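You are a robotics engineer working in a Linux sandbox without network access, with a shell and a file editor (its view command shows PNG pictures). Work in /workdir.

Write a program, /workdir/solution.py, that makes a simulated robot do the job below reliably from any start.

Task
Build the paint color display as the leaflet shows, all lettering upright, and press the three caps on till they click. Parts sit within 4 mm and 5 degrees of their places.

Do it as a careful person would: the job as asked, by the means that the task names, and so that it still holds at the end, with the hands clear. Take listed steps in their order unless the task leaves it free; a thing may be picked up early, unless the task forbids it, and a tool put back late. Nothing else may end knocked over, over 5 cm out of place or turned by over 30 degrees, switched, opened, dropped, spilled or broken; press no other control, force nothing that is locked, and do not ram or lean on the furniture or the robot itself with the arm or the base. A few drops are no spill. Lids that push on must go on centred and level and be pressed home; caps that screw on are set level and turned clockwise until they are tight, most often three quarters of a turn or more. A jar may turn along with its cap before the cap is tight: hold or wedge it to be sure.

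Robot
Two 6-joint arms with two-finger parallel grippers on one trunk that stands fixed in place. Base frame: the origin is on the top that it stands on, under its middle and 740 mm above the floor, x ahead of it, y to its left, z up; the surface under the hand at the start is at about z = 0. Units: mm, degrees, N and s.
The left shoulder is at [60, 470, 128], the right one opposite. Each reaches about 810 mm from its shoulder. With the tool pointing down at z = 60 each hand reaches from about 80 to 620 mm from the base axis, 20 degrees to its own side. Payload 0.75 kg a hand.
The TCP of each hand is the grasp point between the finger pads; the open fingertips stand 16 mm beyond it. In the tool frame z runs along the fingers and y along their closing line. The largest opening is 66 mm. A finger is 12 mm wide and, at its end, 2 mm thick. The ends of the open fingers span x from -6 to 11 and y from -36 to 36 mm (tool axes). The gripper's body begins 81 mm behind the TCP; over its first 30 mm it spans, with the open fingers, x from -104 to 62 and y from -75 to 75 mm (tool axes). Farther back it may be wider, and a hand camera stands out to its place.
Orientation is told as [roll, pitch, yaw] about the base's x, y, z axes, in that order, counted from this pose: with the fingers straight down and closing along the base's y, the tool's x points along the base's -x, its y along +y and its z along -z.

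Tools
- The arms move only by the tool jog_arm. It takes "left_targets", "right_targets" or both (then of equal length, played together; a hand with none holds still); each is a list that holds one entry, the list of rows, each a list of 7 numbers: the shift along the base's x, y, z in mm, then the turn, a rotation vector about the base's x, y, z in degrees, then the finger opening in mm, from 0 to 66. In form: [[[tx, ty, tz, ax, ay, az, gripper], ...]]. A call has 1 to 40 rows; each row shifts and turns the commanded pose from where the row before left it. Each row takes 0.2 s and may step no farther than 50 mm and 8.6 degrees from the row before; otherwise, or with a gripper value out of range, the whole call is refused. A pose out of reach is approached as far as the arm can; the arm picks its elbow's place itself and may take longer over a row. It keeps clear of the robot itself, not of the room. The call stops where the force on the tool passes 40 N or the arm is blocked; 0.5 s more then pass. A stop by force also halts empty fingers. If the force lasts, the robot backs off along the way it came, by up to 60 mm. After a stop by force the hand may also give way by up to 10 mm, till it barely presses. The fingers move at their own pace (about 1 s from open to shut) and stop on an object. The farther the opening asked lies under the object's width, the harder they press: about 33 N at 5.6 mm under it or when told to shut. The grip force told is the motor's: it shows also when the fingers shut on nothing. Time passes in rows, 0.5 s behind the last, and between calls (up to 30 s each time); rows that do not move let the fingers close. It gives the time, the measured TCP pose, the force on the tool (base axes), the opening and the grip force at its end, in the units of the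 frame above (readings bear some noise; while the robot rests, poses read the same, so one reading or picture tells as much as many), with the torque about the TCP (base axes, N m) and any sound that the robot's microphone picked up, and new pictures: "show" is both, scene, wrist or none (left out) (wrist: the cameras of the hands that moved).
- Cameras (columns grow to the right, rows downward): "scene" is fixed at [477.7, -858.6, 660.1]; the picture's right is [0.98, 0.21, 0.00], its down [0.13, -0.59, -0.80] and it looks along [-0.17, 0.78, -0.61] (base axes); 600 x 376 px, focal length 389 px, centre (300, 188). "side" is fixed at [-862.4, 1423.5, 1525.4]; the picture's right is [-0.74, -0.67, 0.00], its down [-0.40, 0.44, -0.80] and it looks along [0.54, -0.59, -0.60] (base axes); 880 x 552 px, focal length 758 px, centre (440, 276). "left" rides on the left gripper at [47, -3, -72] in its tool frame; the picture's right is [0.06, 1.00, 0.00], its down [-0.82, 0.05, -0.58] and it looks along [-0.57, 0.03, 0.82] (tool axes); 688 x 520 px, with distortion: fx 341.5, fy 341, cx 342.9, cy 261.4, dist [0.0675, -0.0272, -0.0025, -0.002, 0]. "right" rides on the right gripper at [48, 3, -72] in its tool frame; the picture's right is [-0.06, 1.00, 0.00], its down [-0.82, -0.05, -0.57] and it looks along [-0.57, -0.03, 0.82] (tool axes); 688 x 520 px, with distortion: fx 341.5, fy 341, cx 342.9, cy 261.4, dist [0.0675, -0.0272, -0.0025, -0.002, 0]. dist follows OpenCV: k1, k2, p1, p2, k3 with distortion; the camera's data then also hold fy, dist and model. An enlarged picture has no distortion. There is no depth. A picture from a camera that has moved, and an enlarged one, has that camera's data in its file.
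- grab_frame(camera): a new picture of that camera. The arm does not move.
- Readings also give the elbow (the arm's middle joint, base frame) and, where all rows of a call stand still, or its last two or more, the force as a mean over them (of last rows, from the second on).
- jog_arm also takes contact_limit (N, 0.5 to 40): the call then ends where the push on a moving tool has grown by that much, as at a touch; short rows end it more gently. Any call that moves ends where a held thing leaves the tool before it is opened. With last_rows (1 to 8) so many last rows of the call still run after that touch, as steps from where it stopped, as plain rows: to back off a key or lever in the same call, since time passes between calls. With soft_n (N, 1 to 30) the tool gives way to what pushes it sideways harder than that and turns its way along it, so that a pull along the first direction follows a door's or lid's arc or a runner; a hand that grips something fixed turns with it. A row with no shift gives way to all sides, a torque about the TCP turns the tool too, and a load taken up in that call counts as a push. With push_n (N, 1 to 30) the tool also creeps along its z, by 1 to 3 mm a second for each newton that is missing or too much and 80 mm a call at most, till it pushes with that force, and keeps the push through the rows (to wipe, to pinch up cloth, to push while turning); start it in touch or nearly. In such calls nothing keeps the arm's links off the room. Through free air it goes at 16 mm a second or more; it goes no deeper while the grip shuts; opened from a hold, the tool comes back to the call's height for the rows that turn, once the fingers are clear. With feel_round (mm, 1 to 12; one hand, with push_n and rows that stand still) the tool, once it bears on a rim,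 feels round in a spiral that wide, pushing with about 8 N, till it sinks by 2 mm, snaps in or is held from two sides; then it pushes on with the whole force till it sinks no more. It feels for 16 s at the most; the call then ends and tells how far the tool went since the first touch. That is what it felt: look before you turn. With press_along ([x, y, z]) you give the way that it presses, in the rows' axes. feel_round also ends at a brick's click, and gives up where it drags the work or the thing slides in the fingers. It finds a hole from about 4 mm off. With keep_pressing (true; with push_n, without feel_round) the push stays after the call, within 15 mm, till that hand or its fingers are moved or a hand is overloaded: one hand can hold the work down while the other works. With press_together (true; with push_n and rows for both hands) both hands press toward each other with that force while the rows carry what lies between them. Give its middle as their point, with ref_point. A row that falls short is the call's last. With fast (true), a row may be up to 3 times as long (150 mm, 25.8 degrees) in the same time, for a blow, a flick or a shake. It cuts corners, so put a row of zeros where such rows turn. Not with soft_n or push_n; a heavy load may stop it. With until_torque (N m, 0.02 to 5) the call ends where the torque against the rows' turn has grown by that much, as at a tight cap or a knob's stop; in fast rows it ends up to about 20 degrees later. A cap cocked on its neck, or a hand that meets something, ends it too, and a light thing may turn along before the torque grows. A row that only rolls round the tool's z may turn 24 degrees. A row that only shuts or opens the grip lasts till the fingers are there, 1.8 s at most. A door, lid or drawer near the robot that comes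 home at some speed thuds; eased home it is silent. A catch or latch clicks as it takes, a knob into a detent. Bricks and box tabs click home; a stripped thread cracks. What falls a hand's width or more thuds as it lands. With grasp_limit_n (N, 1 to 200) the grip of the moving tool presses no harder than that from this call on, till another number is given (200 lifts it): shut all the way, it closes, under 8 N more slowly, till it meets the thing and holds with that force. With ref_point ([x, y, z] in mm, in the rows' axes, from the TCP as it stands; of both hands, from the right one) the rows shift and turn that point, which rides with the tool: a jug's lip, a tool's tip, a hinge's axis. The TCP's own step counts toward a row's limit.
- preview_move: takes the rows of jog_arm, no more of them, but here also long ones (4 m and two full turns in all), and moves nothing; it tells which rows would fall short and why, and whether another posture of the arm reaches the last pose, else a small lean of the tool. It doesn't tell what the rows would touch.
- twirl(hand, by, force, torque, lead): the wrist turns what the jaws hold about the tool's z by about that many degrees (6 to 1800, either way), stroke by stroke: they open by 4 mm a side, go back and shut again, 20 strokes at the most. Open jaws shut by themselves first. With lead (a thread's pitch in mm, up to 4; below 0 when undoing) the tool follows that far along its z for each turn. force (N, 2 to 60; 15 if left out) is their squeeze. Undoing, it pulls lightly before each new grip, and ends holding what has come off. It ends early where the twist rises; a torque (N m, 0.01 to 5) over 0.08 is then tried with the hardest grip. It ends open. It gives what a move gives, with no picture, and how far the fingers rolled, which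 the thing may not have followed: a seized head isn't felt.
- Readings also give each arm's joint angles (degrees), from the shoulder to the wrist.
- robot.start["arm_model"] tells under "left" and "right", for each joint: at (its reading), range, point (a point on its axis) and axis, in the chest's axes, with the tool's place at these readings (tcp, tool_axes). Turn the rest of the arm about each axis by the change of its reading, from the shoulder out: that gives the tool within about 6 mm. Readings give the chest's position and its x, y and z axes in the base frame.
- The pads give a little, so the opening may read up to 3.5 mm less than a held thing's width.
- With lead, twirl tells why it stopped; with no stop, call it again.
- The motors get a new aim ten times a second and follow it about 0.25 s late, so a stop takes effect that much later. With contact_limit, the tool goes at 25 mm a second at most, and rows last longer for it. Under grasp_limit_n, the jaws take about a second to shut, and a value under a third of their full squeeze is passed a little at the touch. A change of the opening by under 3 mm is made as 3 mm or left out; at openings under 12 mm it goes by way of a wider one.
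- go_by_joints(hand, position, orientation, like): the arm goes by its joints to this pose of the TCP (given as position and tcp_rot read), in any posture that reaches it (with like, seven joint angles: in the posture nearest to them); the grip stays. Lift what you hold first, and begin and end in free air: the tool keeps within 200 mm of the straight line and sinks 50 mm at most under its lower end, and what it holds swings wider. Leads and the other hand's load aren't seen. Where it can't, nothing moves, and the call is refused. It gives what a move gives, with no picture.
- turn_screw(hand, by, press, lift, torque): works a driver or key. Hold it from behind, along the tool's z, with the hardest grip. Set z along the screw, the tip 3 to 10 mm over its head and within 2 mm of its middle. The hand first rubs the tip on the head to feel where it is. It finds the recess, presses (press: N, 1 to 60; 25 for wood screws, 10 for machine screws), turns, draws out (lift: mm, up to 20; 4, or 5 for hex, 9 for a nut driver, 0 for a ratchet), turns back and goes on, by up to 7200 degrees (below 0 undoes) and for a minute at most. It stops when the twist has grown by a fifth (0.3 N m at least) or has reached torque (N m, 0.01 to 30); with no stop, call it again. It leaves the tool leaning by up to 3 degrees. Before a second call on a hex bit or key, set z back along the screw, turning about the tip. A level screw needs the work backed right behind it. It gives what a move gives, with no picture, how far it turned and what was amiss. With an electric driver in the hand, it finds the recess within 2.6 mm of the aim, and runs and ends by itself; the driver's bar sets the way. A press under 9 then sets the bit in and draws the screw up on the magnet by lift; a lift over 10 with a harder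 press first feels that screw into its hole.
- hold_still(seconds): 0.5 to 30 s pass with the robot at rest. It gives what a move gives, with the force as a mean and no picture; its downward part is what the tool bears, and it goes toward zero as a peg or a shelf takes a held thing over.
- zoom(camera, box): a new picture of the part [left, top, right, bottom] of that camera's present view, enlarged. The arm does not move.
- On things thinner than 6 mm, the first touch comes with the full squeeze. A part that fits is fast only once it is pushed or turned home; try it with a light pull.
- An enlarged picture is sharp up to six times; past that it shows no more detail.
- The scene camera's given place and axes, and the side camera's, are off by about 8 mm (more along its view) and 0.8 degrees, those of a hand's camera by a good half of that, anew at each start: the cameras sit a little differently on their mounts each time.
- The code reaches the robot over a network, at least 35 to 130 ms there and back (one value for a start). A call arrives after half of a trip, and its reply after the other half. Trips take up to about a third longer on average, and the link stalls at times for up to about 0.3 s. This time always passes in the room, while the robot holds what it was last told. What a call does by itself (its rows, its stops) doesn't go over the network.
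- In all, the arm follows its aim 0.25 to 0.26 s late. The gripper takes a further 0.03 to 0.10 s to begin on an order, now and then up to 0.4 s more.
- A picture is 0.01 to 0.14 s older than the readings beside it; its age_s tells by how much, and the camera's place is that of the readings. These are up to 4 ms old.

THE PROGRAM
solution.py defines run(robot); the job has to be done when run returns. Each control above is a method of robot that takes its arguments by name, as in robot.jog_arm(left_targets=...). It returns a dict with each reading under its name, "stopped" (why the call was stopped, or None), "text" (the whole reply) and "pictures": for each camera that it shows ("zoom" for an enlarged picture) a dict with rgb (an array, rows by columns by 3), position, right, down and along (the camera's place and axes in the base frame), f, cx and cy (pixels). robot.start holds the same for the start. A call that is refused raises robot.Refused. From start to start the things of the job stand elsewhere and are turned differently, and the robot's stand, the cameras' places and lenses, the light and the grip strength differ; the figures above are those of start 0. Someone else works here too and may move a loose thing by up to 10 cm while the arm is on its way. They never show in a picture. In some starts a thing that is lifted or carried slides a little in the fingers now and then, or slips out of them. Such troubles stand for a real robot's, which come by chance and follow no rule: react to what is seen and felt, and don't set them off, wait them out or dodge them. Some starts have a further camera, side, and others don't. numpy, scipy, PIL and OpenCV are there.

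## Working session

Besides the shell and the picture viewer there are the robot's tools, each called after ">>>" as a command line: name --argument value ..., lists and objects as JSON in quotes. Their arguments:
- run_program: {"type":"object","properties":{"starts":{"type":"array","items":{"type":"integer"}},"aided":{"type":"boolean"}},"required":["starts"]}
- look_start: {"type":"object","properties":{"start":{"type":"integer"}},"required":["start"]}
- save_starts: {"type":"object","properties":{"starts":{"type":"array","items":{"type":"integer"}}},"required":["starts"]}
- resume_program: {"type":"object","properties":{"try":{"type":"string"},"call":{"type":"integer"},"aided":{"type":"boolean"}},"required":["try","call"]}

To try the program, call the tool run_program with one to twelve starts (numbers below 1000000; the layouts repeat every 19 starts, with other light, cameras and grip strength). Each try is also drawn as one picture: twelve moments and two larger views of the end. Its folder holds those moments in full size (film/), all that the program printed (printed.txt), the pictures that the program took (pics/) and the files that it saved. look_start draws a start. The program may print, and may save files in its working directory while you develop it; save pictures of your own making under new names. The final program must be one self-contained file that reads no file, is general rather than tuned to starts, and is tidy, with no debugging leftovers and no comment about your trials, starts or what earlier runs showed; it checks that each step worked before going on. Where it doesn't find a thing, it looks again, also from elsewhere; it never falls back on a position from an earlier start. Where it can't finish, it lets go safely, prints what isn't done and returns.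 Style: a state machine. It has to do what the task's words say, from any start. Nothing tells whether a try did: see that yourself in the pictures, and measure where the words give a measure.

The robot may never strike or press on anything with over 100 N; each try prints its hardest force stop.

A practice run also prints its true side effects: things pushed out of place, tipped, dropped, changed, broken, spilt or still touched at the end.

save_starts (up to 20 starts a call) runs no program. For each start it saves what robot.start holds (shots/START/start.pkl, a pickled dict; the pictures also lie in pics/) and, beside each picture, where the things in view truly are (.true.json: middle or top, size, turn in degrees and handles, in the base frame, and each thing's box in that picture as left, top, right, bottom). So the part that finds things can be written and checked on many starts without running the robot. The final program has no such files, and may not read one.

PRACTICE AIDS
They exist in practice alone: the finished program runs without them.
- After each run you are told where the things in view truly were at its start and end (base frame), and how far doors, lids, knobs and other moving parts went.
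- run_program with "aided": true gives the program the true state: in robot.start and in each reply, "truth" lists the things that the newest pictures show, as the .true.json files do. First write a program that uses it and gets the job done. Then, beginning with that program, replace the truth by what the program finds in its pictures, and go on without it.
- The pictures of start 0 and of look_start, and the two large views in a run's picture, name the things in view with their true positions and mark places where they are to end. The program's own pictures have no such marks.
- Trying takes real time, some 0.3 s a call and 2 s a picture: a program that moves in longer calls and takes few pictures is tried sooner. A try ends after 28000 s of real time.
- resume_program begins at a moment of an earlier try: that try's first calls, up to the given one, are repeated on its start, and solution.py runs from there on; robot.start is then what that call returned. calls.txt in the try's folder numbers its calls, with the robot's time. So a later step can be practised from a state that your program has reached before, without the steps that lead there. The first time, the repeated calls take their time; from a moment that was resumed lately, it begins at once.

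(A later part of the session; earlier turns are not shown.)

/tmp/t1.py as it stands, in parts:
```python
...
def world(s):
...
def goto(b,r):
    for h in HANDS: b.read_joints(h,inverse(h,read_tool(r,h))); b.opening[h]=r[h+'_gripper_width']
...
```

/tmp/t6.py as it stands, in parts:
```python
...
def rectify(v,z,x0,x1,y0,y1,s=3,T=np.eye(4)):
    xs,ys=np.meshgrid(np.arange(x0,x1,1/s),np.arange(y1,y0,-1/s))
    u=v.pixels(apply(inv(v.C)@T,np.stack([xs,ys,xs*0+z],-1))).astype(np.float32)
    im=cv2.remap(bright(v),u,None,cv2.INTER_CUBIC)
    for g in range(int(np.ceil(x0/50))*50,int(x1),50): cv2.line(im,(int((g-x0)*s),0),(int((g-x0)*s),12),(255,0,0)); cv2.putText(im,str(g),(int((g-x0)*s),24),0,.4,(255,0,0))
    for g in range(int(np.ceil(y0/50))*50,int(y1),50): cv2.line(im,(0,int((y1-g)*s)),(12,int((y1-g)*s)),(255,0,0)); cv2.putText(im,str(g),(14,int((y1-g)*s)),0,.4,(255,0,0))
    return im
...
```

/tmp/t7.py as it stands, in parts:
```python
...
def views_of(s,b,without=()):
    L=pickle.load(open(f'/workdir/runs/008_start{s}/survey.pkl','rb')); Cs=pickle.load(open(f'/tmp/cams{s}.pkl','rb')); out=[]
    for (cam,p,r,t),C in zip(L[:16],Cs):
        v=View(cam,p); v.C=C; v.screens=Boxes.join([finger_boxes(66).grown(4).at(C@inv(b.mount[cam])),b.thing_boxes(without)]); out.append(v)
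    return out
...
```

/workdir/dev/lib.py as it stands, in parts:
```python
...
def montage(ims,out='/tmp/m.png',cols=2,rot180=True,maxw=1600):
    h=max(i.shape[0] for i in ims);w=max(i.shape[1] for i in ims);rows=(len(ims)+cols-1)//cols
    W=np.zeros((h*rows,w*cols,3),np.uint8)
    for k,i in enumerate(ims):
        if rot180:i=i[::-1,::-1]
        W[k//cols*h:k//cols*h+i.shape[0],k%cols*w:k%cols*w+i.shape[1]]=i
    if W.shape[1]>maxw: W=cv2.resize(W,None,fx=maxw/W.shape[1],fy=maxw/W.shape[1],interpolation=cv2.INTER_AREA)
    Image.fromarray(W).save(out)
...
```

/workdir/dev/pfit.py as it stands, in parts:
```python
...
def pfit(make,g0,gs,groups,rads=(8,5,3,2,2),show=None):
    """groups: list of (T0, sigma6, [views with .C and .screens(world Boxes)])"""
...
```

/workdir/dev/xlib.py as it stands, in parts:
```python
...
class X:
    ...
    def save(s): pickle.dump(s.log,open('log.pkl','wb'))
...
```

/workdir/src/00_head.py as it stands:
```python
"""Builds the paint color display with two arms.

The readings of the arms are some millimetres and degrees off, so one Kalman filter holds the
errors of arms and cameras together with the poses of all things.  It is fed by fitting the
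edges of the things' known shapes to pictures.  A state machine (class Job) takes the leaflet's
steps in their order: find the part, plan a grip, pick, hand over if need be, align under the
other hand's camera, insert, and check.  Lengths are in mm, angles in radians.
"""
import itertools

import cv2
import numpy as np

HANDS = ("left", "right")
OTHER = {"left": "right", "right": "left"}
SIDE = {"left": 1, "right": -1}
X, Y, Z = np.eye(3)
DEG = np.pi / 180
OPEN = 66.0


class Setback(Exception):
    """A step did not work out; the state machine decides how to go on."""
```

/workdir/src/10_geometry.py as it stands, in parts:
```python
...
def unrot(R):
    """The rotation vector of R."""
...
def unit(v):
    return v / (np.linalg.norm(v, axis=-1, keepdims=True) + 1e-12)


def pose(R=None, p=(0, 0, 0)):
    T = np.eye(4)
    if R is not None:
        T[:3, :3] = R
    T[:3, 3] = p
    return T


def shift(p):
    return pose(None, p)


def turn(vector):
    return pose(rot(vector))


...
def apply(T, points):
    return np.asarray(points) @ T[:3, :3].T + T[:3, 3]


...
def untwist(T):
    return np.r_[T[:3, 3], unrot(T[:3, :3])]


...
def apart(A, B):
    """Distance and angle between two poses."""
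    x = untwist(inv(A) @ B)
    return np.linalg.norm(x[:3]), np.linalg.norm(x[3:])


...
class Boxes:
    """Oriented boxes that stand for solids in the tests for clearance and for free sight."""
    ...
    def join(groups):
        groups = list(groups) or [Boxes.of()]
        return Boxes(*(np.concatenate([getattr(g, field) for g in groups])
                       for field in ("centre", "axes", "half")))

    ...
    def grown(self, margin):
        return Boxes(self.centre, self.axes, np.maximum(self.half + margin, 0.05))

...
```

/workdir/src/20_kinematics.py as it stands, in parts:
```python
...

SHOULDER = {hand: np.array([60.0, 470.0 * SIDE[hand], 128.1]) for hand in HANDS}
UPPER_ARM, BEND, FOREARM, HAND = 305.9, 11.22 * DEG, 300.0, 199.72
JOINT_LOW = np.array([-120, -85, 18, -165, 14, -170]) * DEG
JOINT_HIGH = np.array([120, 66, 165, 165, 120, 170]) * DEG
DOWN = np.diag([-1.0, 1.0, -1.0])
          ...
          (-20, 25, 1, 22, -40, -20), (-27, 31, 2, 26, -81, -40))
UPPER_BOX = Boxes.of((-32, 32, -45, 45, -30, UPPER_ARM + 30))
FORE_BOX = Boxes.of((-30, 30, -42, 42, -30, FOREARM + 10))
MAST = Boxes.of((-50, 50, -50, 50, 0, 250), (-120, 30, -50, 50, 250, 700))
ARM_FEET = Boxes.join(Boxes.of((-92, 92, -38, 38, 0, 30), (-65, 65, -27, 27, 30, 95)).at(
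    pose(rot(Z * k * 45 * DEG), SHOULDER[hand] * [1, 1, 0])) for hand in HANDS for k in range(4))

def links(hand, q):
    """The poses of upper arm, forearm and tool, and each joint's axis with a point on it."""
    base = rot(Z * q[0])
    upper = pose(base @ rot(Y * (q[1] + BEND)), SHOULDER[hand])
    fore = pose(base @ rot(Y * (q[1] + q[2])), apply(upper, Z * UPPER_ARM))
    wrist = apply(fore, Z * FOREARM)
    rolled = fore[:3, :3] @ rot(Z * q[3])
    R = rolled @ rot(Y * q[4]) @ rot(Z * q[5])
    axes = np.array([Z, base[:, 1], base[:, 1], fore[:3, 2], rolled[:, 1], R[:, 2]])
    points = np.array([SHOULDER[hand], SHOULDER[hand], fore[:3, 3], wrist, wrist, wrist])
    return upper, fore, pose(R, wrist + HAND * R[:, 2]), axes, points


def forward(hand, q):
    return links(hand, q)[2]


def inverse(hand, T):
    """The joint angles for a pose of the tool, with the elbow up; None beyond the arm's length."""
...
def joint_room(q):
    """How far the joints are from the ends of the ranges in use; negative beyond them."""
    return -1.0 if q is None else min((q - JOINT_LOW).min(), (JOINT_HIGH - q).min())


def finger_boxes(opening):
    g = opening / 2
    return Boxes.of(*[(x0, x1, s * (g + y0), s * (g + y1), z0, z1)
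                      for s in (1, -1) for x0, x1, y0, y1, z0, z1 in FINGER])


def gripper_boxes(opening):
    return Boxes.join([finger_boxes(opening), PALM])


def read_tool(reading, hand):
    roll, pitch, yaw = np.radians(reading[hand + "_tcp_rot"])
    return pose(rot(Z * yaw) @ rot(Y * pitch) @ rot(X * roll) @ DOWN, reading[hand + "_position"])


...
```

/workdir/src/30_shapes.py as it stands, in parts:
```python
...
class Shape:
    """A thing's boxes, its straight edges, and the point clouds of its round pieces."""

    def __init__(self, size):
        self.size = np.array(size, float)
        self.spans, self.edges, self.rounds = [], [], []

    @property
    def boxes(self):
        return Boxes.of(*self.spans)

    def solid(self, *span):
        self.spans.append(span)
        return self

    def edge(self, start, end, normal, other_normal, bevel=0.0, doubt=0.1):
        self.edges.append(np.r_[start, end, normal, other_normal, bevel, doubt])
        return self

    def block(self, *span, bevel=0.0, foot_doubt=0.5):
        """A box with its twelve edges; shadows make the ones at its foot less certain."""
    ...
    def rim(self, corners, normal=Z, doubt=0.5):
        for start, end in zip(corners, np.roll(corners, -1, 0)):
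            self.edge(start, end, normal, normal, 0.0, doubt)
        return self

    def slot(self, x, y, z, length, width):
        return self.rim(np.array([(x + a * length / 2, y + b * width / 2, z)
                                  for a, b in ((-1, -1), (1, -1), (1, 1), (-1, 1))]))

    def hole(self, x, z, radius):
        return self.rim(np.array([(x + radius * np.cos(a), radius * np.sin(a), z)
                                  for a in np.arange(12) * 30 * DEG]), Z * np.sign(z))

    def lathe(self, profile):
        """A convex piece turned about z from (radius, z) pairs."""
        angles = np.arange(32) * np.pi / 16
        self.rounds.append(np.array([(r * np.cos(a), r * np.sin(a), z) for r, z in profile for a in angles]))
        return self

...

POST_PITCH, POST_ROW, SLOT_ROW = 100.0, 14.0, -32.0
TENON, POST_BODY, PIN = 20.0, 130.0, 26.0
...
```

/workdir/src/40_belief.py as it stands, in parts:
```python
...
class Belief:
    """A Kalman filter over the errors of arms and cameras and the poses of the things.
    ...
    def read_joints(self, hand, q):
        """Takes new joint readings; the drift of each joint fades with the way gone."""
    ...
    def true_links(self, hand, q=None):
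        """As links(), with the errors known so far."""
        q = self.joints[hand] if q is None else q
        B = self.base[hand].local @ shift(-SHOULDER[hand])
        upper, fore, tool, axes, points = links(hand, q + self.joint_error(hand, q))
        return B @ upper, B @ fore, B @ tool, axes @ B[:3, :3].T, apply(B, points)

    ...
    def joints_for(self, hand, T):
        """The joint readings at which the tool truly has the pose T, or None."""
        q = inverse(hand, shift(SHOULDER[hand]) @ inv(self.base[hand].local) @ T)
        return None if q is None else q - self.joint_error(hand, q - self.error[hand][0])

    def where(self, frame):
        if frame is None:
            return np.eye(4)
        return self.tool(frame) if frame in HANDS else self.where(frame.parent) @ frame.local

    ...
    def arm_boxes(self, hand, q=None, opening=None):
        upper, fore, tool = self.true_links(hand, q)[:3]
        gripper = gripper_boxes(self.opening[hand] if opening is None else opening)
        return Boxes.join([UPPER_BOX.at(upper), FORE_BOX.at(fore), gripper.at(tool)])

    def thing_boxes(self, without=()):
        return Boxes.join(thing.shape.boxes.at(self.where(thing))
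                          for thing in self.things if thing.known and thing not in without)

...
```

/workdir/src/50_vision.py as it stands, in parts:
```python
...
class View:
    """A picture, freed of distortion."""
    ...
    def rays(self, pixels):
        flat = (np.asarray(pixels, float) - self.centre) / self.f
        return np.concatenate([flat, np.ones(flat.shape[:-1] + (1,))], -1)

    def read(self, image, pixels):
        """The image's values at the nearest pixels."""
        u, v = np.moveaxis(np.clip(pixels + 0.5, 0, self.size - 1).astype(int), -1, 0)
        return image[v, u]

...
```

View /tmp/m.png

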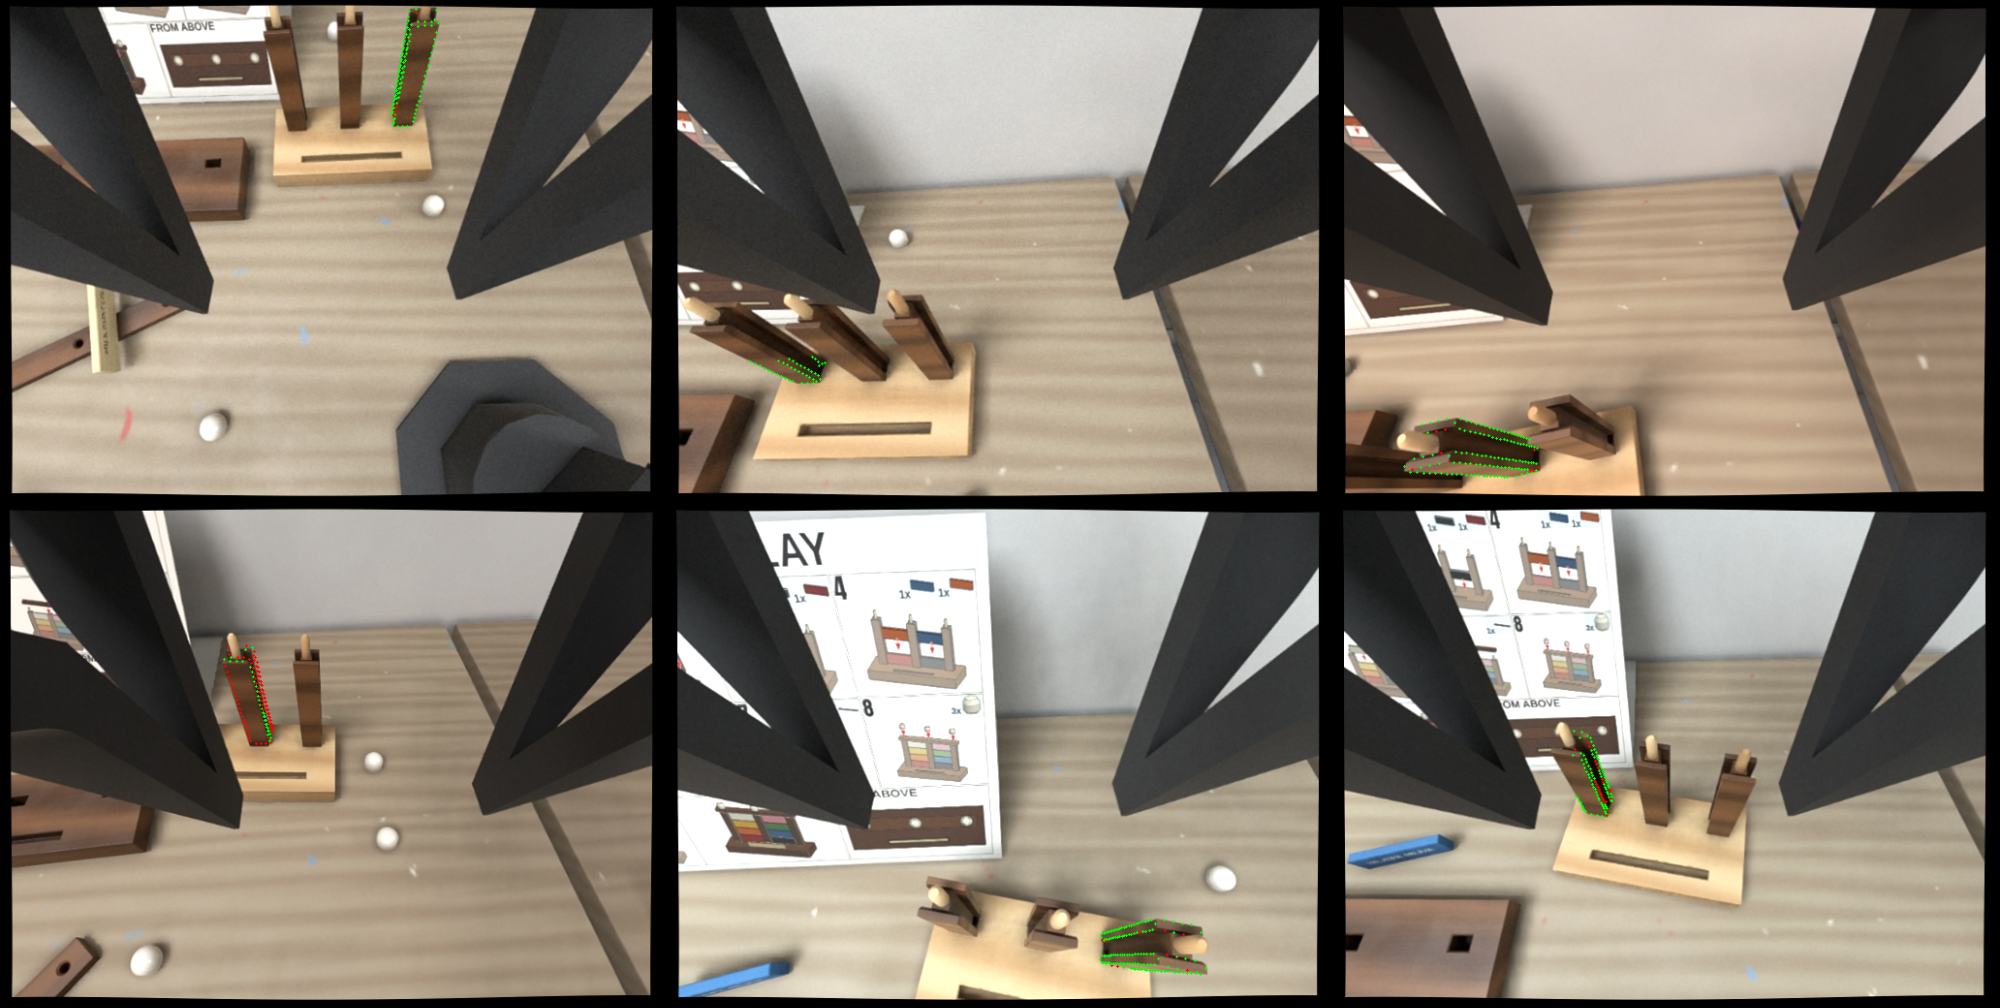

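```bash
cd /workdir; cat > /tmp/t8.py <<'E'
import sys; sys.path.insert(0,'/tmp')
from t7 import *
b=world(6); V=views_of(6,b)
v=V[1]
def hit(v,u,z):
    d=v.C[:3,:3]@v.rays(u); return v.C[:3,3]+d*(z-v.C[2,3])/d[2]
for u in((633,120),(858,118)):
    uu=np.array([688-(u[0]-500)*688/500,520-u[1]*688/500]); print(hit(v,uu,0),hit(v,uu,10))
ims=[]
for s in (6,13,16,104):
    L=pickle.load(open(f'/workdir/runs/008_start{s}/survey.pkl','rb'))
    ims+=[L[16][1]['rgb'],cv2.resize(L[17][1]['rgb'][100:476,140:740],(600,376))]
montage(ims,cols=3,rot180=False,maxw=1800)
E
python /tmp/t8.py
```

```text
[544.98 170.47   0.  ] [534.95 163.95  10.  ]
[ 525.83 -262.53   -0.  ] [ 516.33 -256.84   10.  ]
```

View /tmp/m.png

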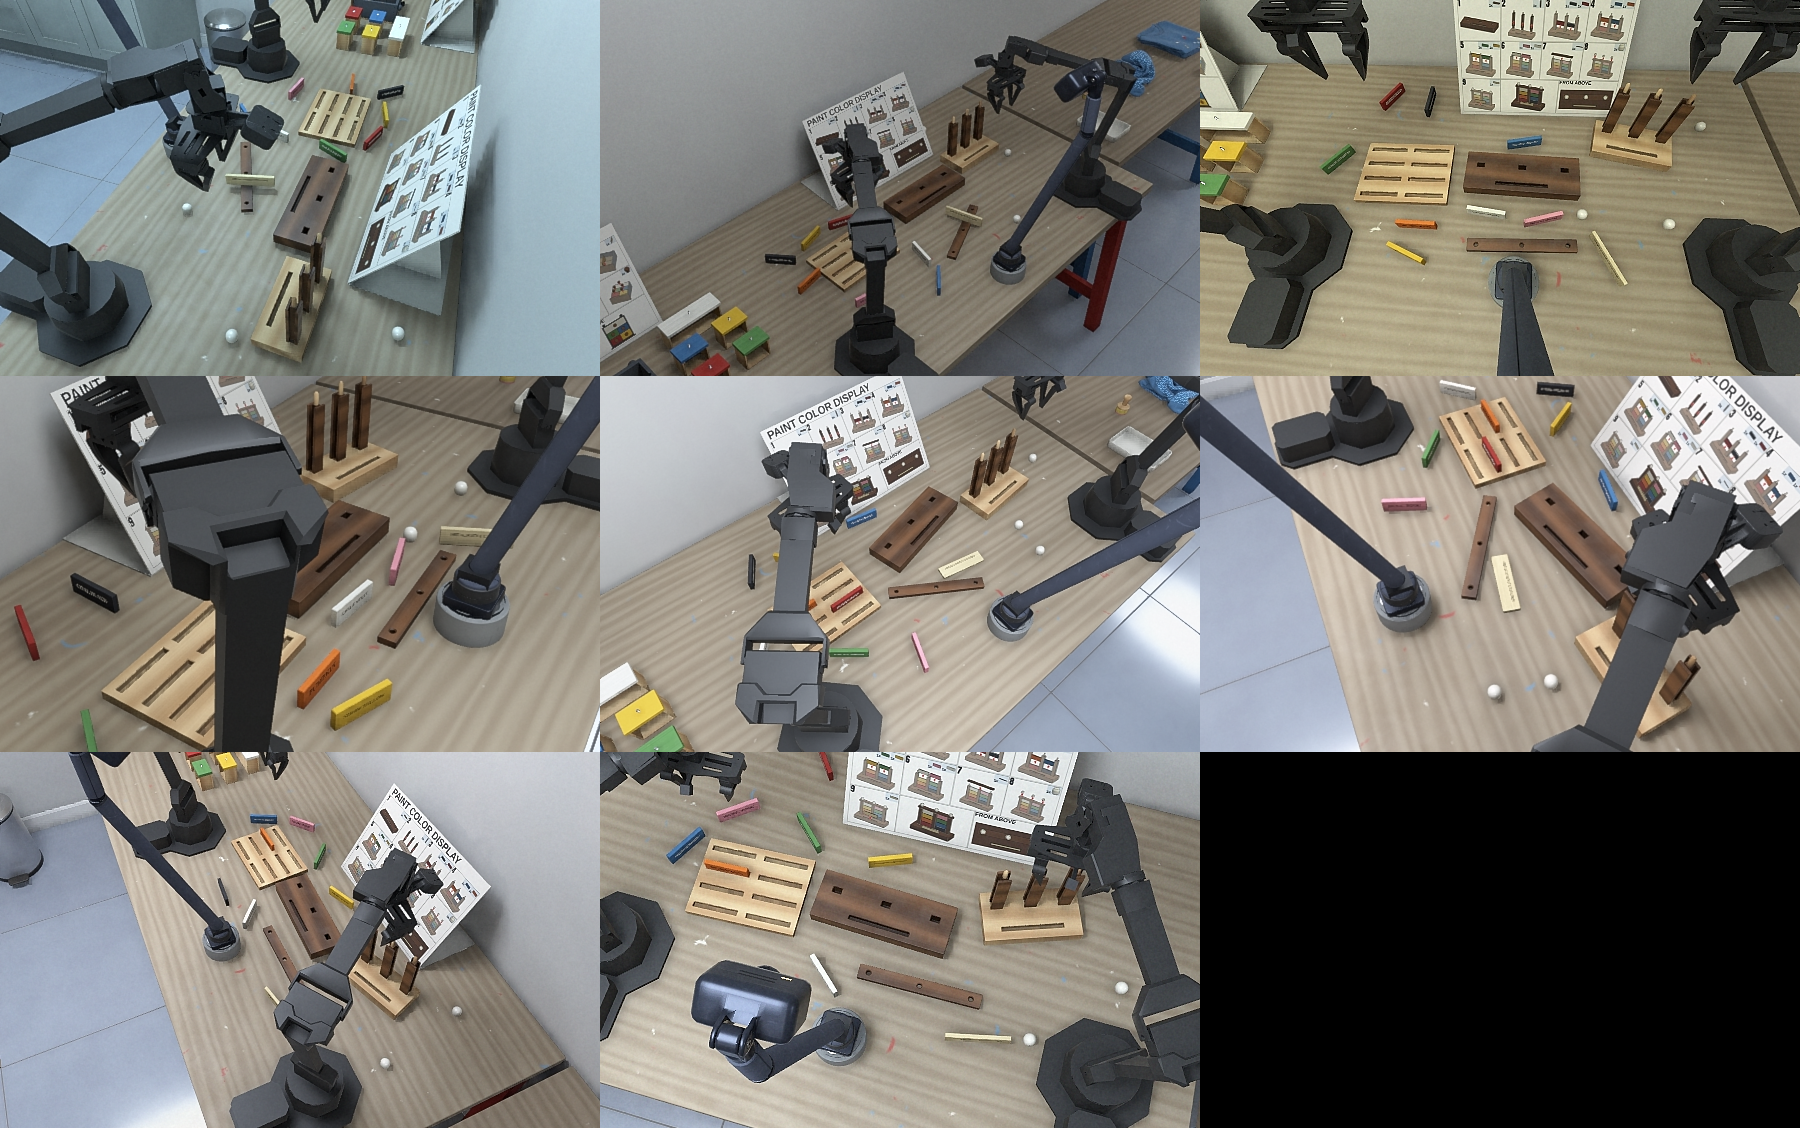

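```bash
cd /workdir; cat > /tmp/t8.py <<'E'
import sys; sys.path.insert(0,'/tmp')
from t7 import *
def sheet(w,h,lean,z0):
    up=np.array([0,np.sin(lean*DEG),np.cos(lean*DEG)]); n=np.cross(X,up); o=Z*z0
    sh=Shape((1,1,1)); sh.rim(np.array([o-X*w/2,o+X*w/2,o+X*w/2+up*h,o-X*w/2+up*h]),n,.2); sh.solid(0,1,50,51,0,1); return sh
b=world(6); V=views_of(6,b)
L=pickle.load(open(f'/workdir/runs/008_start6/survey.pkl','rb')); Cs=pickle.load(open(f'/tmp/cams6.pkl','rb'))
for i in (16,17):
    v=View(L[i][0],L[i][1]); v.C=Cs[i]; goto(b,L[i][2]); v.screens=Boxes.join([b.arm_boxes(h) for h in HANDS]); V.append(v)
# triangulate top corners
def tri(a,b_):
    A=np.zeros((3,3));r=np.zeros(3)
    for v,u in(a,b_):
        d=unit(v.C[:3,:3]@v.rays(u)); M=np.eye(3)-np.outer(d,d); A+=M; r+=M@v.C[:3,3]
    return np.linalg.solve(A,r)
print(tri((V[16],(481,85)),(V[17],(799-600+140,118+100))),tri((V[16],(459,233)),(V[17],(904-600+140,72+100))))
g,T=pfit(sheet,[433,330,25,2],[20,30,5,5],[(pose(rot(Z*-92.5*DEG),[535,-46,0]),np.array([5,5,.1,.001,.001,.03]),V)],rads=(20,12,8,5,3,2),show=9)
print(untwist(T[0]))
w,h,lean,z0=g; v=V[0]
F=T[0]@shift(Z*z0)@turn(X*(90-lean)*DEG)
Image.fromarray(np.hstack([rectify(V[i],0,-230,230,-10,350,1.7,F) for i in(1,8)])).save('/tmp/m2.png')
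E
python /tmp/t8.py
```

```text
[695.62 157.5  267.33] [ 671.84 -266.19  261.99]
params [420.77 302.16  30.22   4.73] 
 sd [0.24 0.77 0.18 0.44]
[529.35 -45.69   0.    -0.    -0.    -1.61]
```

View /tmp/m2.png

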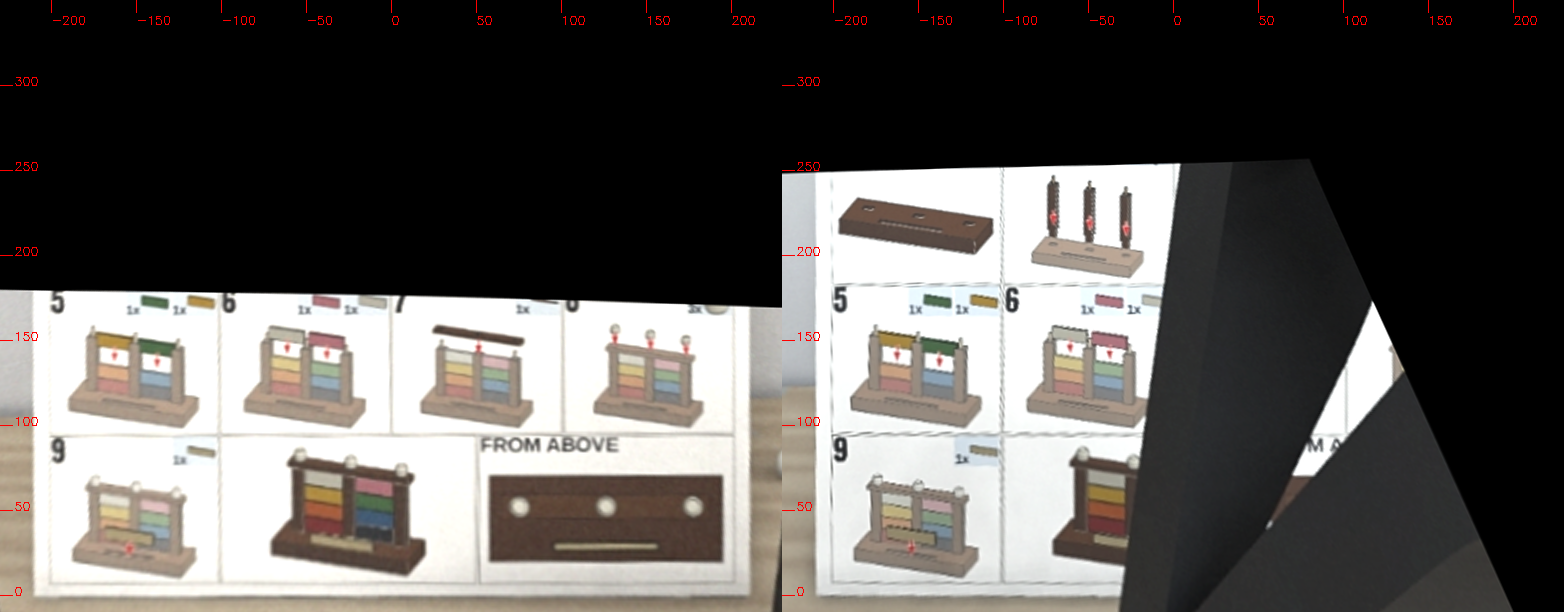

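```bash
cd /workdir; python - <<'E'
p='src/30_shapes.py'; s=open(p).read()
a=s.index("POST_PITCH, POST_ROW"); 
s=s[:a]+'''# Origins lie in the middle of each thing, with x along its length and z up.
POST_PITCH, POST_ROW, SLOT_ROW, SLOT_DEPTH, PLINTH_TOP = 100.0, 14.0, -32.0, 10.0, 17.0
TENON, POST_BODY, PIN = 24.0, 130.0, 22.0
POST_FOOT = TENON - 88.0
POST_TOP = POST_FOOT + POST_BODY
HOLDER_PITCH, HOLDER_ROW, HOLDER_TOP = 66.0, 24.0, 14.4
TRAY_SLOTS = [(108.0 * i, 42.0 * j) for i in (-0.5, 0.5) for j in (-1.5, -0.5, 0.5, 1.5)]
TRAY_FLOOR = 6.0
SHEET = shift(Z * 4.7) @ turn(X * 60 * DEG)


def plank_shape(length, thickness, height):
    return Shape((length, thickness, height)).block(
        -length / 2, length / 2, -thickness / 2, thickness / 2, -height / 2, height / 2, bevel=0.8, foot_doubt=0.3)


def plinth_shape():
    shape = Shape((270, 100, 34)).block(-135, 135, -50, 50, -17, 17, foot_doubt=1.0)
    for k in (-1, 0, 1):
        shape.slot(k * POST_PITCH, POST_ROW, 16.2, 18.6, 12.6)
    return shape.slot(0, SLOT_ROW, 16.2, 122, 9.6)


def holder_shape():
    shape = Shape((190, 100, 2 * HOLDER_TOP)).block(-95, 95, -50, 50, -HOLDER_TOP, HOLDER_TOP, foot_doubt=1.0)
    return shape.slot(0, -28, HOLDER_TOP - 0.8, 122, 9.6)


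def tray_shape():
    shape = Shape((220, 164, 16)).block(-110, 110, -82, 82, -8, 8, foot_doubt=1.0)
    for x, y in TRAY_SLOTS:
        shape.slot(x, y, 7.2, 90.4, 11.2)
    return shape


def post_shape():
    shape = Shape((24, 22, 176))
    shape.block(-12, 12, -11, -5.7, POST_FOOT, POST_TOP, foot_doubt=0.3)
    shape.block(-12, 12, 5.7, 11, POST_FOOT, POST_TOP, foot_doubt=0.3)
    shape.solid(-5.5, 5.5, -5.7, 5.7, POST_FOOT, POST_TOP)
    shape.block(-9, 9, -6, 6, -88, POST_FOOT)
    shape.solid(-3.5, 3.5, -3.5, 3.5, POST_TOP, 88)
    return shape.lathe([(4, POST_TOP), (4, 82), (3, 86), (1.5, 88)])


def rail_shape():
    shape = Shape((240, 28, 12)).block(-120, 120, -14, 14, -6, 6, foot_doubt=0.3)
    for k, z in itertools.product((-1, 0, 1), (-6, 6)):
        shape.hole(k * POST_PITCH, z, 7)
    return shape


def cap_shape():
    dome = [(11.5 * np.cos(a), 11.5 * np.sin(a)) for a in np.arange(0, 90, 10) * DEG]
    return Shape((23, 23, 23)).solid(-10, 10, -10, 10, -11.5, 11.5).lathe(
        [(7.5, -11.5), (10, -7), (11.2, -3)] + dome)


def leaflet_shape():
    """The sheet on its easel, from the middle of its foot; the easel is a stair of boxes."""
    shape = Shape((420, 190, 266))
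    for x0, x1, y0, y1 in ((-210, 210, 0, 302), (57, 195, 19.5, 70)):
        corners = apply(SHEET, [(x0, y0, 0), (x1, y0, 0), (x1, y1, 0), (x0, y1, 0)])
        shape.rim(corners, SHEET[:3, 2], doubt=1.0)
    shape.solid(-210, 210, 4, 190, 0, 4)
    for z in np.arange(40, 241, 40):
        shape.solid(-200, 200, z * 0.577 + 4, 185, z - 40, z)
    shape.slanted.append(Boxes.of((-210, 210, 0, 302, -4, -0.5)).at(SHEET))
    return shape


def fingers_shape():
    """The edges of the open fingers that stand out in their own hand's picture."""
    shape = Shape((12, 66, 60))
    for mirror, (start, end) in itertools.product(((1, 1, 1), (1, -1, 1)), (
            ((-3.77, 33.34, 14), (-19.9, 37.92, -30)), ((-2, 33.44, 16.56), (6.5, 33.44, 16.56)),
            ((7.71, 34.33, 14), (13.32, 47.6, -15)))):
        shape.edge(np.multiply(start, mirror), np.multiply(end, mirror), X, X)
    return shape


SHAPES = {"plinth": plinth_shape(), "holder": holder_shape(), "tray": tray_shape(), "leaflet": leaflet_shape(),
          "post": post_shape(), "rail": rail_shape(), "cap": cap_shape(), "fingers": fingers_shape(),
          "slat": plank_shape(88, 10, 32), "sign": plank_shape(120, 8, 32)}
'''
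s=s.replace("self.spans, self.edges, self.rounds = [], [], []","self.spans, self.slanted, self.edges, self.rounds = [], [], [], []")
s=s.replace("""    @property
    def boxes(self):
        return Boxes.of(*self.spans)""","""    @functools.cached_property
    def boxes(self):
        return Boxes.join([Boxes.of(*self.spans), *self.slanted])""")
open(p,'w').write(s)
p='src/00_head.py'; s=open(p).read()
s=s.replace("import itertools","import functools\nimport heapq\nimport itertools")
open(p,'w').write(s)
p='src/20_kinematics.py'; s=open(p).read()
s=s.replace("[-120, -85, 18, -165, 14, -170]","[-120, -85, 30, -165, 14, -170]")
s=s.replace("UPPER_BOX = Boxes.of((-32, 32, -45, 45, -30, UPPER_ARM + 30))","UPPER_BOX = Boxes.of((-30, 30, -45, 45, 90, UPPER_ARM + 30))")
s=s.replace("(-65, 65, -27, 27, 30, 95)","(-62, 62, -26, 26, 30, 95)").replace("(-92, 92, -38, 38, 0, 30)","(-98, 98, -40, 40, 0, 15)").replace("26, 30, 95","26, 15, 95")
s=s.replace("def finger_boxes(opening):","@functools.lru_cache(256)\ndef finger_boxes(opening):").replace("def gripper_boxes(opening):","@functools.lru_cache(256)\ndef gripper_boxes(opening):")
s=s.replace("""

def links(hand, q):""","""
ROOM = Boxes.of((-200, 900, -1200, 1200, -50, 0), (725, 900, -1200, 1200, 0, 900),
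                (-100, 725, 670, 1200, 0, 120), (-100, 725, -1200, -690, 0, 120))


def links(hand, q):""")
s=s.replace("SIDE[hand]","SIDE[hand]")
open(p,'w').write(s)
E
cat > src/60_motion.py <<'E'
# ---------------------------------------------------------------------------- moving the arms

class Arms:
    """Moves the arms along paths of joint readings.

    Friction holds each joint short of its aim, so the aim leads by an amount that depends on
    the way the joint turns.  The amounts are trimmed as the arm is seen to move.
    """

    def __init__(self, robot, belief):
        self.robot, self.belief = robot, belief
        self.reading = robot.start
        self.aim = dict(belief.joints)
        self.anchored = dict.fromkeys(HANDS, False)
        self.way = {hand: np.zeros(6, int) for hand in HANDS}
        self.trim = {hand: np.zeros((2, 6)) for hand in HANDS}
        self.grip = dict.fromkeys(HANDS, OPEN)
        self.heard = ""

    def _take(self, reply):
        self.reading = reply
        self.heard += " ".join(str(value) for key, value in reply.items() if "sound" in key)
        for hand in HANDS:
            q = inverse(hand, read_tool(reply, hand))
            if q is not None:
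                self.belief.read_joints(hand, q)
            self.belief.opening[hand] = reply[hand + "_gripper_width"]

    def _lead(self, hand, q, way):
        """How far the aim has to lie beyond each joint for it to turn up (1) or down (0)."""
        reach = UPPER_ARM * np.sin(q[1] + BEND) + FOREARM * np.sin(q[1] + q[2])
        leads = np.array([[-0.2, -0.0062 * (reach - 70), -0.8, -0.2, -0.2, -0.2],
                          [0.2, -0.002 * (reach - 340), 0.0, 0.2, 0.2, 0.2]]) * DEG
        return (leads + self.trim[hand])[way, np.arange(6)]

    def _play(self, hand, aims, **options):
        """Sends aims as rows; raises a Setback if the robot does not go through with them."""
        rows, T = [], forward(hand, self.aim[hand])
        for aim in aims:
            before, T = T, forward(hand, aim)
            step, spin = T[:3, 3] - before[:3, 3], unrot(T[:3, :3] @ before[:3, :3].T) / DEG
            parts = int(max(np.linalg.norm(step) / 49, np.linalg.norm(spin) / 8.5)) + 1
            rows += [[*(step / parts).tolist(), *(spin / parts).tolist(), float(self.grip[hand])]] * parts
        for first in range(0, len(rows), 40):
            self._take(self.robot.jog_arm(**{hand + "_targets": [rows[first:first + 40]]}, **options))
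            trouble = self.reading["stopped"] or next((key for key in self.reading if "out of reach" in key), None)
            if trouble:
                self.aim[hand], self.anchored[hand] = self.belief.joints[hand], False
                raise Setback(f"the {hand} arm stopped: {trouble}")
        self.aim[hand] = aims[-1]

    def anchor(self, hand):
        """Makes the robot's commanded pose known, by giving it outright.  For free air."""
        if self.anchored[hand]:
            return
        aim = self.belief.joints[hand] + self._lead(hand, self.belief.joints[hand], np.ones(6, int)) / 2
        T = forward(hand, aim)
        R = T[:3, :3] @ DOWN
        angles = np.degrees([np.arctan2(R[2, 1], R[2, 2]), -np.arcsin(R[2, 0]), np.arctan2(R[1, 0], R[0, 0])])
        try:
            self._take(self.robot.go_by_joints(hand=hand, position=T[:3, 3].tolist(), orientation=angles.tolist(),
                                               like=list(self.reading[hand + "_joint angles"])))
        except self.robot.Refused:
            return
        self.aim[hand], self.anchored[hand] = aim, True

    def _aims(self, hand, path, here):
        """The aims for a path; a joint that turns round first gets time to take up its slack."""
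        aims, way = [], self.way[hand]
        for q in path:
            turned = np.where(abs(q - here) > 1e-4, q > here, way).astype(int)
            if not aims and (turned != way).any():
                aims += [here + 0.85 * self._lead(hand, here, turned) + 0.15 * self._lead(hand, here, way)] * 2
            way, here = turned, q
            aims.append(q + self._lead(hand, q, way))
        self.way[hand] = way
        return aims + aims[-1:] * 2

    def follow(self, hand, path, free=True):
        """Goes through joint readings, one for each row.  In free air the leads are trimmed."""
        start = self.belief.joints[hand]
        self._play(hand, self._aims(hand, path, start))
        if free and self.anchored[hand]:
            late = path[-1] - path[len(path) * 3 // 4 - 1] if len(path) > 1 else path[-1] - start
            clear = (abs(late) > 0.25 * DEG) & ((late > 0) == self.way[hand])
            short = np.clip(path[-1] - self.belief.joints[hand], -0.5 * DEG, 0.5 * DEG)
            self.trim[hand][self.way[hand], np.arange(6)] += 0.25 * short * clear

    def sweep(self, hand, corners, pace):
        """Goes straight in the joints from corner to corner, by at most `pace` mm a row."""
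        path, here = [], self.belief.joints[hand]
        for corner in corners:
            shares = np.linspace(0, 1, 9)
            poses = [forward(hand, here + s * (corner - here)) for s in shares]
            far, turned = np.max([apart(a, b) for a, b in zip(poses, poses[1:])], 0) * 8
            count = int(1.3 * max(far / pace, turned / (8 * DEG))) + 2
            t = np.arange(1, count + 1) / count
            path += [here + s * (corner - here) for s in t - 0.3 * np.sin(2 * np.pi * t) / (2 * np.pi)] + [corner]
            here = corner
        self.follow(hand, path[:-1])

    def line(self, hand, start, goal, pace):
        """The joint readings along a straight line of the tool."""
        step, spin = goal[:3, 3] - start[:3, 3], unrot(start[:3, :3].T @ goal[:3, :3])
        count = int(max(np.linalg.norm(step) / pace, np.linalg.norm(spin) / (0.4 * pace * DEG))) + 1
        path = [self.belief.joints_for(hand, pose(start[:3, :3] @ rot(spin * s), start[:3, 3] + step * s))
                for s in np.arange(1, count + 1) / count]
        if min(joint_room(q) for q in path) < -4 * DEG:
            raise Setback(f"the {hand} arm cannot reach that far")
        return path

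    def slide(self, hand, goal, pace=8.0, free=True):
        self.follow(hand, self.line(hand, self.belief.tool(hand), goal, pace), free)

    def settle(self, hand, goal, points, within, tries=4):
        """Corrects the tool's pose till some points of its frame lie within reach of their aims."""
        for attempt in range(tries + 1):
            off = apply(goal, points) - apply(self.belief.tool(hand), points)
            miss = np.linalg.norm(off * [1, 1, 0.4], axis=1).max()
            if miss < within or attempt == tries:
                return miss
            here, q = self.belief.joints[hand], self.line(hand, goal, goal, 1.0)[-1]
            change = np.where(abs(q - here) > 0.03 * DEG, q - here, 0)
            way = np.where(change == 0, self.way[hand], change > 0).astype(int)
            aim = np.where(way == self.way[hand], self.aim[hand] + change, q + self._lead(hand, q, way))
            self.way[hand] = way
            self._play(hand, [(aim + self.aim[hand]) / 2, aim, aim, aim])

    def set_grip(self, hand, opening):
        """Opens or shuts the fingers and returns the opening that they come to."""
        self.grip[hand] = opening
        self._play(hand, [self.aim[hand]] * 2)
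        return self.belief.opening[hand]
E
cat > src/70_space.py <<'E'
# ---------------------------------------------------------------------------- free space

class Space:
    """What one arm must keep clear of, with the thing that it holds."""

    def __init__(self, belief, hand, without=(), other_arm=True, more=()):
        self.belief, self.hand = belief, hand
        held = [thing for thing in belief.things if thing.parent == hand]
        self.load = Boxes.join(thing.shape.boxes.at(thing.local) for thing in held if thing not in without)
        self.solids = Boxes.join([belief.thing_boxes([*held, *without]), MAST, ARM_FEET, ROOM, *more]
                                 + ([belief.arm_boxes(OTHER[hand]).grown(4)] if other_arm else []))

    def clearance(self, q, opening):
        upper, fore, tool = self.belief.true_links(self.hand, q)[:3]
        upper, gripper = UPPER_BOX.at(upper), Boxes.join([gripper_boxes(opening), self.load]).at(tool)
        return min(Boxes.join([upper, FORE_BOX.at(fore), gripper]).gap(self.solids), gripper.gap(upper))

    def _free(self, a, b, opening, margins):
        """Whether the straight way in the joints is clear; the margin grows away from its ends."""
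        length = abs(b - a) @ [550, 550, 450, 220, 250, 120] + 1e-6
        way = 0.0
        while way < length:
            margin = min(16.0, margins[0] + 0.1 * way, margins[1] + 0.1 * (length - way))
            spare = self.clearance(a + (b - a) * way / length, opening) - margin
            if spare < 0:
                return False
            way += max(spare + 0.7 * margin, 6.0)
        return True

    def route(self, goal, opening):
        """Corners of a clear way to the goal's joint readings: A* over sampled poses."""
        belief, hand, rng = self.belief, self.hand, np.random.default_rng(0)
        start = belief.joints[hand]
        nodes = [start, goal]
        for q, back, up in itertools.product((start, goal), (0, 70), (0, 60, 150)):
            nodes.append(belief.joints_for(hand, shift(Z * up) @ belief.tool(hand, q) @ shift(Z * -back)))
        for extra in (12, 60):
            for share in rng.uniform(-0.1, 1.1, extra):
                nodes.append(start + share * (goal - start) + rng.normal([0, -20, 0, 0, 0, 0], 22) * DEG)
            nodes = nodes[:2] + [q for q in nodes[2:] if joint_room(q) > 0 and self.clearance(q, opening) > 12]
            margins = [min(16.0, self.clearance(q, opening) - 1.5) for q in nodes]
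            queue, closed = [(0.0, 0.0, [0])], set()
            while queue:
                _, cost, path = heapq.heappop(queue)
                last = path[-1]
                if last in closed or (last and not self._free(nodes[path[-2]], nodes[last], opening,
                                                              (margins[path[-2]], margins[last]))):
                    continue
                if last == 1:
                    return [nodes[k] for k in path[1:]]
                closed.add(last)
                for k in set(range(len(nodes))) - closed:
                    way = cost + 0.15 + np.linalg.norm(nodes[k] - nodes[last])
                    heapq.heappush(queue, (way + np.linalg.norm(nodes[k] - goal), way, path + [k]))
        raise Setback(f"no clear way for the {hand} arm")
E
cat > /workdir/solution.py <<'E'
import sys; sys.path.insert(0,'/workdir/dev')
from lib import *
def run(robot):
    b=Belief(robot.start); a=Arms(robot,b); rng=np.random.default_rng(0); log=[]
    for h in HANDS:
        p0=b.tool(h); a.anchor(h); print(h,'anchor',a.anchored[h],untwist(inv(p0)@b.tool(h)),a.reading['time_s'],a.reading['text'][:200])
    h='left'; a.sweep(h,[b.joints_for(h,pose(DOWN,[250,430,300]))],35)
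    h='right'
    pts=np.array([[0,0,0],[0,0,60.]])
    for k in range(14):
        T=pose(rot(Z*rng.uniform(40,140)*DEG*rng.choice([-1,1]))@rot(Y*rng.uniform(-35,35)*DEG)@DOWN,[rng.uniform(250,400),rng.uniform(-200,-20),rng.uniform(250,280)])
        q=b.joints_for(h,T); q2=b.joints_for(h,shift(Z*-30)@T)
        if min(joint_room(q),joint_room(q2))<0: continue
        t0=time.time(); a.sweep(h,Space(b,h).route(q,OPEN),35); out=[]
        e=lambda T:b.tool(h)[:3,3]-T[:3,3]
        out.append(e(T))
        for i in range(3):
            a.settle(h,T,pts,.2,1); out.append(e(T))
        print(k,q/DEG,f'{time.time()-t0:.1f}s',*out)
        T=shift(rng.normal(0,1.5,3))@T; out=[]
        for i in range(3):
            a.settle(h,T,pts,.2,1); out.append(e(T))
        print('   small',*out); out=[]
        for i in range(3):
            T=shift(Z*-10)@T; a.slide(h,T,3); out.append(e(T))
        print('   down ',*out)
    print(a.trim[h]/DEG); print(list(a.reading))
E
```

```text
(no output)
```

>>> run_program --starts '[4]' --aided true

```text
start 4: the program ran to its end; ended at 226 s after 106 calls; force stops 0; side effects: none; picture: runs/009_start4/film.png
truly, at the start (base frame, mm): display plinth middle [355.0, -30.0, 17.0], turned -90.0 degrees; title sign middle [344.0, -451.0, 16.0], turned 81.0 degrees; top rail middle [466.0, -84.0, 6.0], turned 91.0 degrees; grooved post middle [302.0, -229.0, 93.0], turned -70.0 degrees; grooved post middle [325.0, -291.0, 93.0], turned -70.0 degrees; grooved post middle [347.0, -353.0, 93.0], turned -70.0 degrees; red sample slat middle [533.0, 313.0, 16.0], turned -14.0 degrees; orange sample slat middle [325.0, 443.0, 16.0], turned -177.0 degrees; yellow sample slat middle [483.0, 199.0, 16.0], turned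 -66.0 degrees; white sample slat middle [233.0, 65.0, 16.0], turned 11.0 degrees; black sample slat middle [467.0, 95.0, 16.0], turned -50.0 degrees; blue sample slat middle [195.0, 260.0, 16.0], turned -95.0 degrees; green sample slat middle [80.0, 294.0, 16.0], turned -125.0 degrees; pink sample slat middle [176.0, 149.0, 16.0], turned -90.0 degrees; china post cap middle [207.0, -63.0, 12.0], turned 117.0 degrees; china post cap middle [543.0, -406.0, 12.0], turned -114.0 degrees
truly, at the end (base frame, mm): display plinth middle [355.0, -30.0, 17.0], turned -90.0 degrees; title sign middle [344.0, -451.0, 16.0], turned 81.0 degrees; top rail middle [466.0, -84.0, 6.0], turned 91.0 degrees; grooved post middle [302.0, -229.0, 93.0], turned -70.0 degrees; grooved post middle [325.0, -291.0, 93.0], turned -70.0 degrees; grooved post middle [347.0, -353.0, 93.0], turned -70.0 degrees; red sample slat middle [533.0, 313.0, 16.0], turned -14.0 degrees; orange sample slat middle [325.0, 443.0, 16.0], turned -177.0 degrees; yellow sample slat middle [483.0, 199.0, 16.0], turned -66.0 degrees; white sample slat middle [233.0, 65.0, 16.0], turned 11.0 degrees; black sample slat middle [467.0, 95.0, 16.0], turned -50.0 degrees; blue sample slat middle [195.0, 260.0, 16.0], turned -95.0 degrees; green sample slat middle [80.0, 294.0, 16.0], turned -125.0 degrees; pink sample slat middle [176.0, 149.0, 16.0], turned -90.0 degrees; china post cap middle [207.0, -63.0, 12.0], turned 117.0 degrees; china post cap middle [543.0, -406.0, 12.0], turned -114.0 degrees
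6] [-0.28 -0.03  0.04]
   down  [ 0.92 -0.53  1.24] [0.32 0.37 1.34] [ 0.22  0.67 -0.06]
3 [  56.56    3.63   83.86  -10.3    60.32 -161.2 ] 8.1s [1.57 0.32 0.75] [ 0.77 -0.18 -1.25] [-0.93  0.02 -0.45] [-1.03 -0.08  0.85]
   small [-0.72 -0.64  0.34] [ 0.28  0.06 -0.66] [-0.82  0.06 -1.06]
   down  [ 0.38 -0.54 -0.86] [-0.32  0.56  0.64] [ 0.28 -0.84 -0.76]
5 [ 52.71  25.07  49.05  -6.96 116.54 147.33] 8.0s [ 0.35 -0.22  0.75] [ 0.15 -0.42  0.85] [0.55 0.68 0.25] [-0.15 -0.02 -0.05]
   small [-0.07 -0.91  0.51] [-0.37  0.39  0.41] [ 0.33 -0.01  0.51]
   down  [0.03 0.99 0.41] [-0.17  0.59 -0.09] [-0.07  0.49  0.31]
6 [ 54.2   22.43  56.7   19.7   95.94 105.52] 3.9s [ 0.19 -0.67 -0.96] [0.29 0.23 1.44] [-0.11  0.33 -0.26] [ 0.29 -0.77 -0.46]
   small [ 0.33  0.04 -1.4 ] [ 0.43 -0.56 -0.1 ] [ 0.33 -0.26  1.8 ]
   down  [ 0.33 -0.86 -0.2 ] [ 0.03  0.34 -0.5 ] [ 0.93 -0.96  0.8 ]
7 [ 51.3    1.62  84.83  17.51  86.54 -68.32] 5.4s [ 1.2  -0.92 -1.06] [ 0.5  -0.22  0.14] [0.2  0.08 0.64] [ 0.5  -0.42  0.14]
   small [-1.61  0.02 -0.55] [0.29 0.62 0.25] [1.59 0.22 0.35]
   down  [ 0.29 -0.28  0.55] [ 0.79 -0.98  0.15] [ 0.69 -0.48  0.35]
8 [ 61.02  17.21  64.55 -24.95 118.39 -54.26] 3.7s [-0.27  0.51  0.83] [0.83 0.01 0.23] [ 0.03 -0.69 -1.47] [-0.77  0.11 -0.77]
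   small [0.91 0.   0.35] [ 0.41 -0.1   1.35] [0.11 0.2  0.95]
   down  [-0.29  0.2   1.45] [-0.29  0.5   1.25] [ 0.71 -0.1   0.85]
10 [ 56.75  33.33  33.91   0.1  112.6  -29.22] 3.4s [0.5  0.36 1.26] [1.   0.26 1.36] [-0.1   0.46 -1.14] [-0.6  -0.84  0.86]
   small [ 0.54 -0.12  0.21] [ 0.04 -0.52 -0.19] [-1.46 -0.42  0.31]
   down  [ 0.44 -1.02  0.11] [ 0.24 -0.92  0.71] [ 0.34 -0.92  0.01]
12 [  67.43    6.05   79.01   -8.09   63.91 -164.66] 4.9s [-0.21 -0.87 -2.2 ] [-0.21 -0.67 -2.1 ] [-0.41 -1.17 -2.2 ] [-0.11  1.03  2.5 ]
   small [ 1.46 -1.66 -0.5 ] [-0.44  0.04 -0.6 ] [-1.64  0.64 -0.6 ]
   down  [ 0.56 -1.16 -0.8 ] [-0.24 -0.86  1.4 ] [-0.74 -0.56  0.6 ]
[[ 0.1   0.09  0.41  0.12 -0.13 -0.09]
 [ 0.01 -0.19  0.01 -0.06 -0.12  0.02]]
['stopped', 'text', 'time_s', 'left_position', 'left_tcp_rot', 'left_force', 'left_mean force', 'left_wrist_torque', 'left_gripper_width', 'left_grasp_force', 'left_joint angles', 'left_elbow', 'right_position', 'right_tcp_rot', 'right_force', 'right_mean force', 'right_wrist_torque', 'right_gripper_width', 'right_grasp_force', 'right_joint angles', 'right_elbow', "right joints allow a turn about the tool's z of", 'chest position', 'chest axes', 'truth', 'pictures']
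```

```bash
cd /workdir; cat > solution.py <<'E'
import sys; sys.path.insert(0,'/workdir/dev')
from lib import *
def run(robot):
    b=Belief(robot.start); a=Arms(robot,b); log=[]
    for h in HANDS: a.anchor(h)
    h='left'; a.sweep(h,[b.joints_for(h,pose(DOWN,[250,430,300]))],35)
    h='right'
    T=pose(rot(Z*90*DEG)@rot(Y*20*DEG)@DOWN,[350,-100,270])
    a.sweep(h,[b.joints_for(h,T)],35)
    sc=np.array([.07,.14,.12,.1,.1,.1])*DEG
    steps=[1]*20+[-1]*24+[1]*24+[0]*3+[-10,-10,10,10,-5,-5,-5,-5,5,5,5,5,0,0]
    for s in steps:
        a._play(h,[a.aim[h]+s*sc]*2); log.append((a.aim[h],b.joints[h],a.reading['time_s'],a.reading[h+'_joint angles']))
    pickle.dump(log,open('log.pkl','wb')); print(' '*3000)
E
python -c "import matplotlib; print(matplotlib.__version__)"
```

```text
Traceback (most recent call last):
  File "<string>", line 1, in <module>
    import matplotlib; print(matplotlib.__version__)
    ^^^^^^^^^^^^^^^^^
ModuleNotFoundError: No module named 'matplotlib'
```

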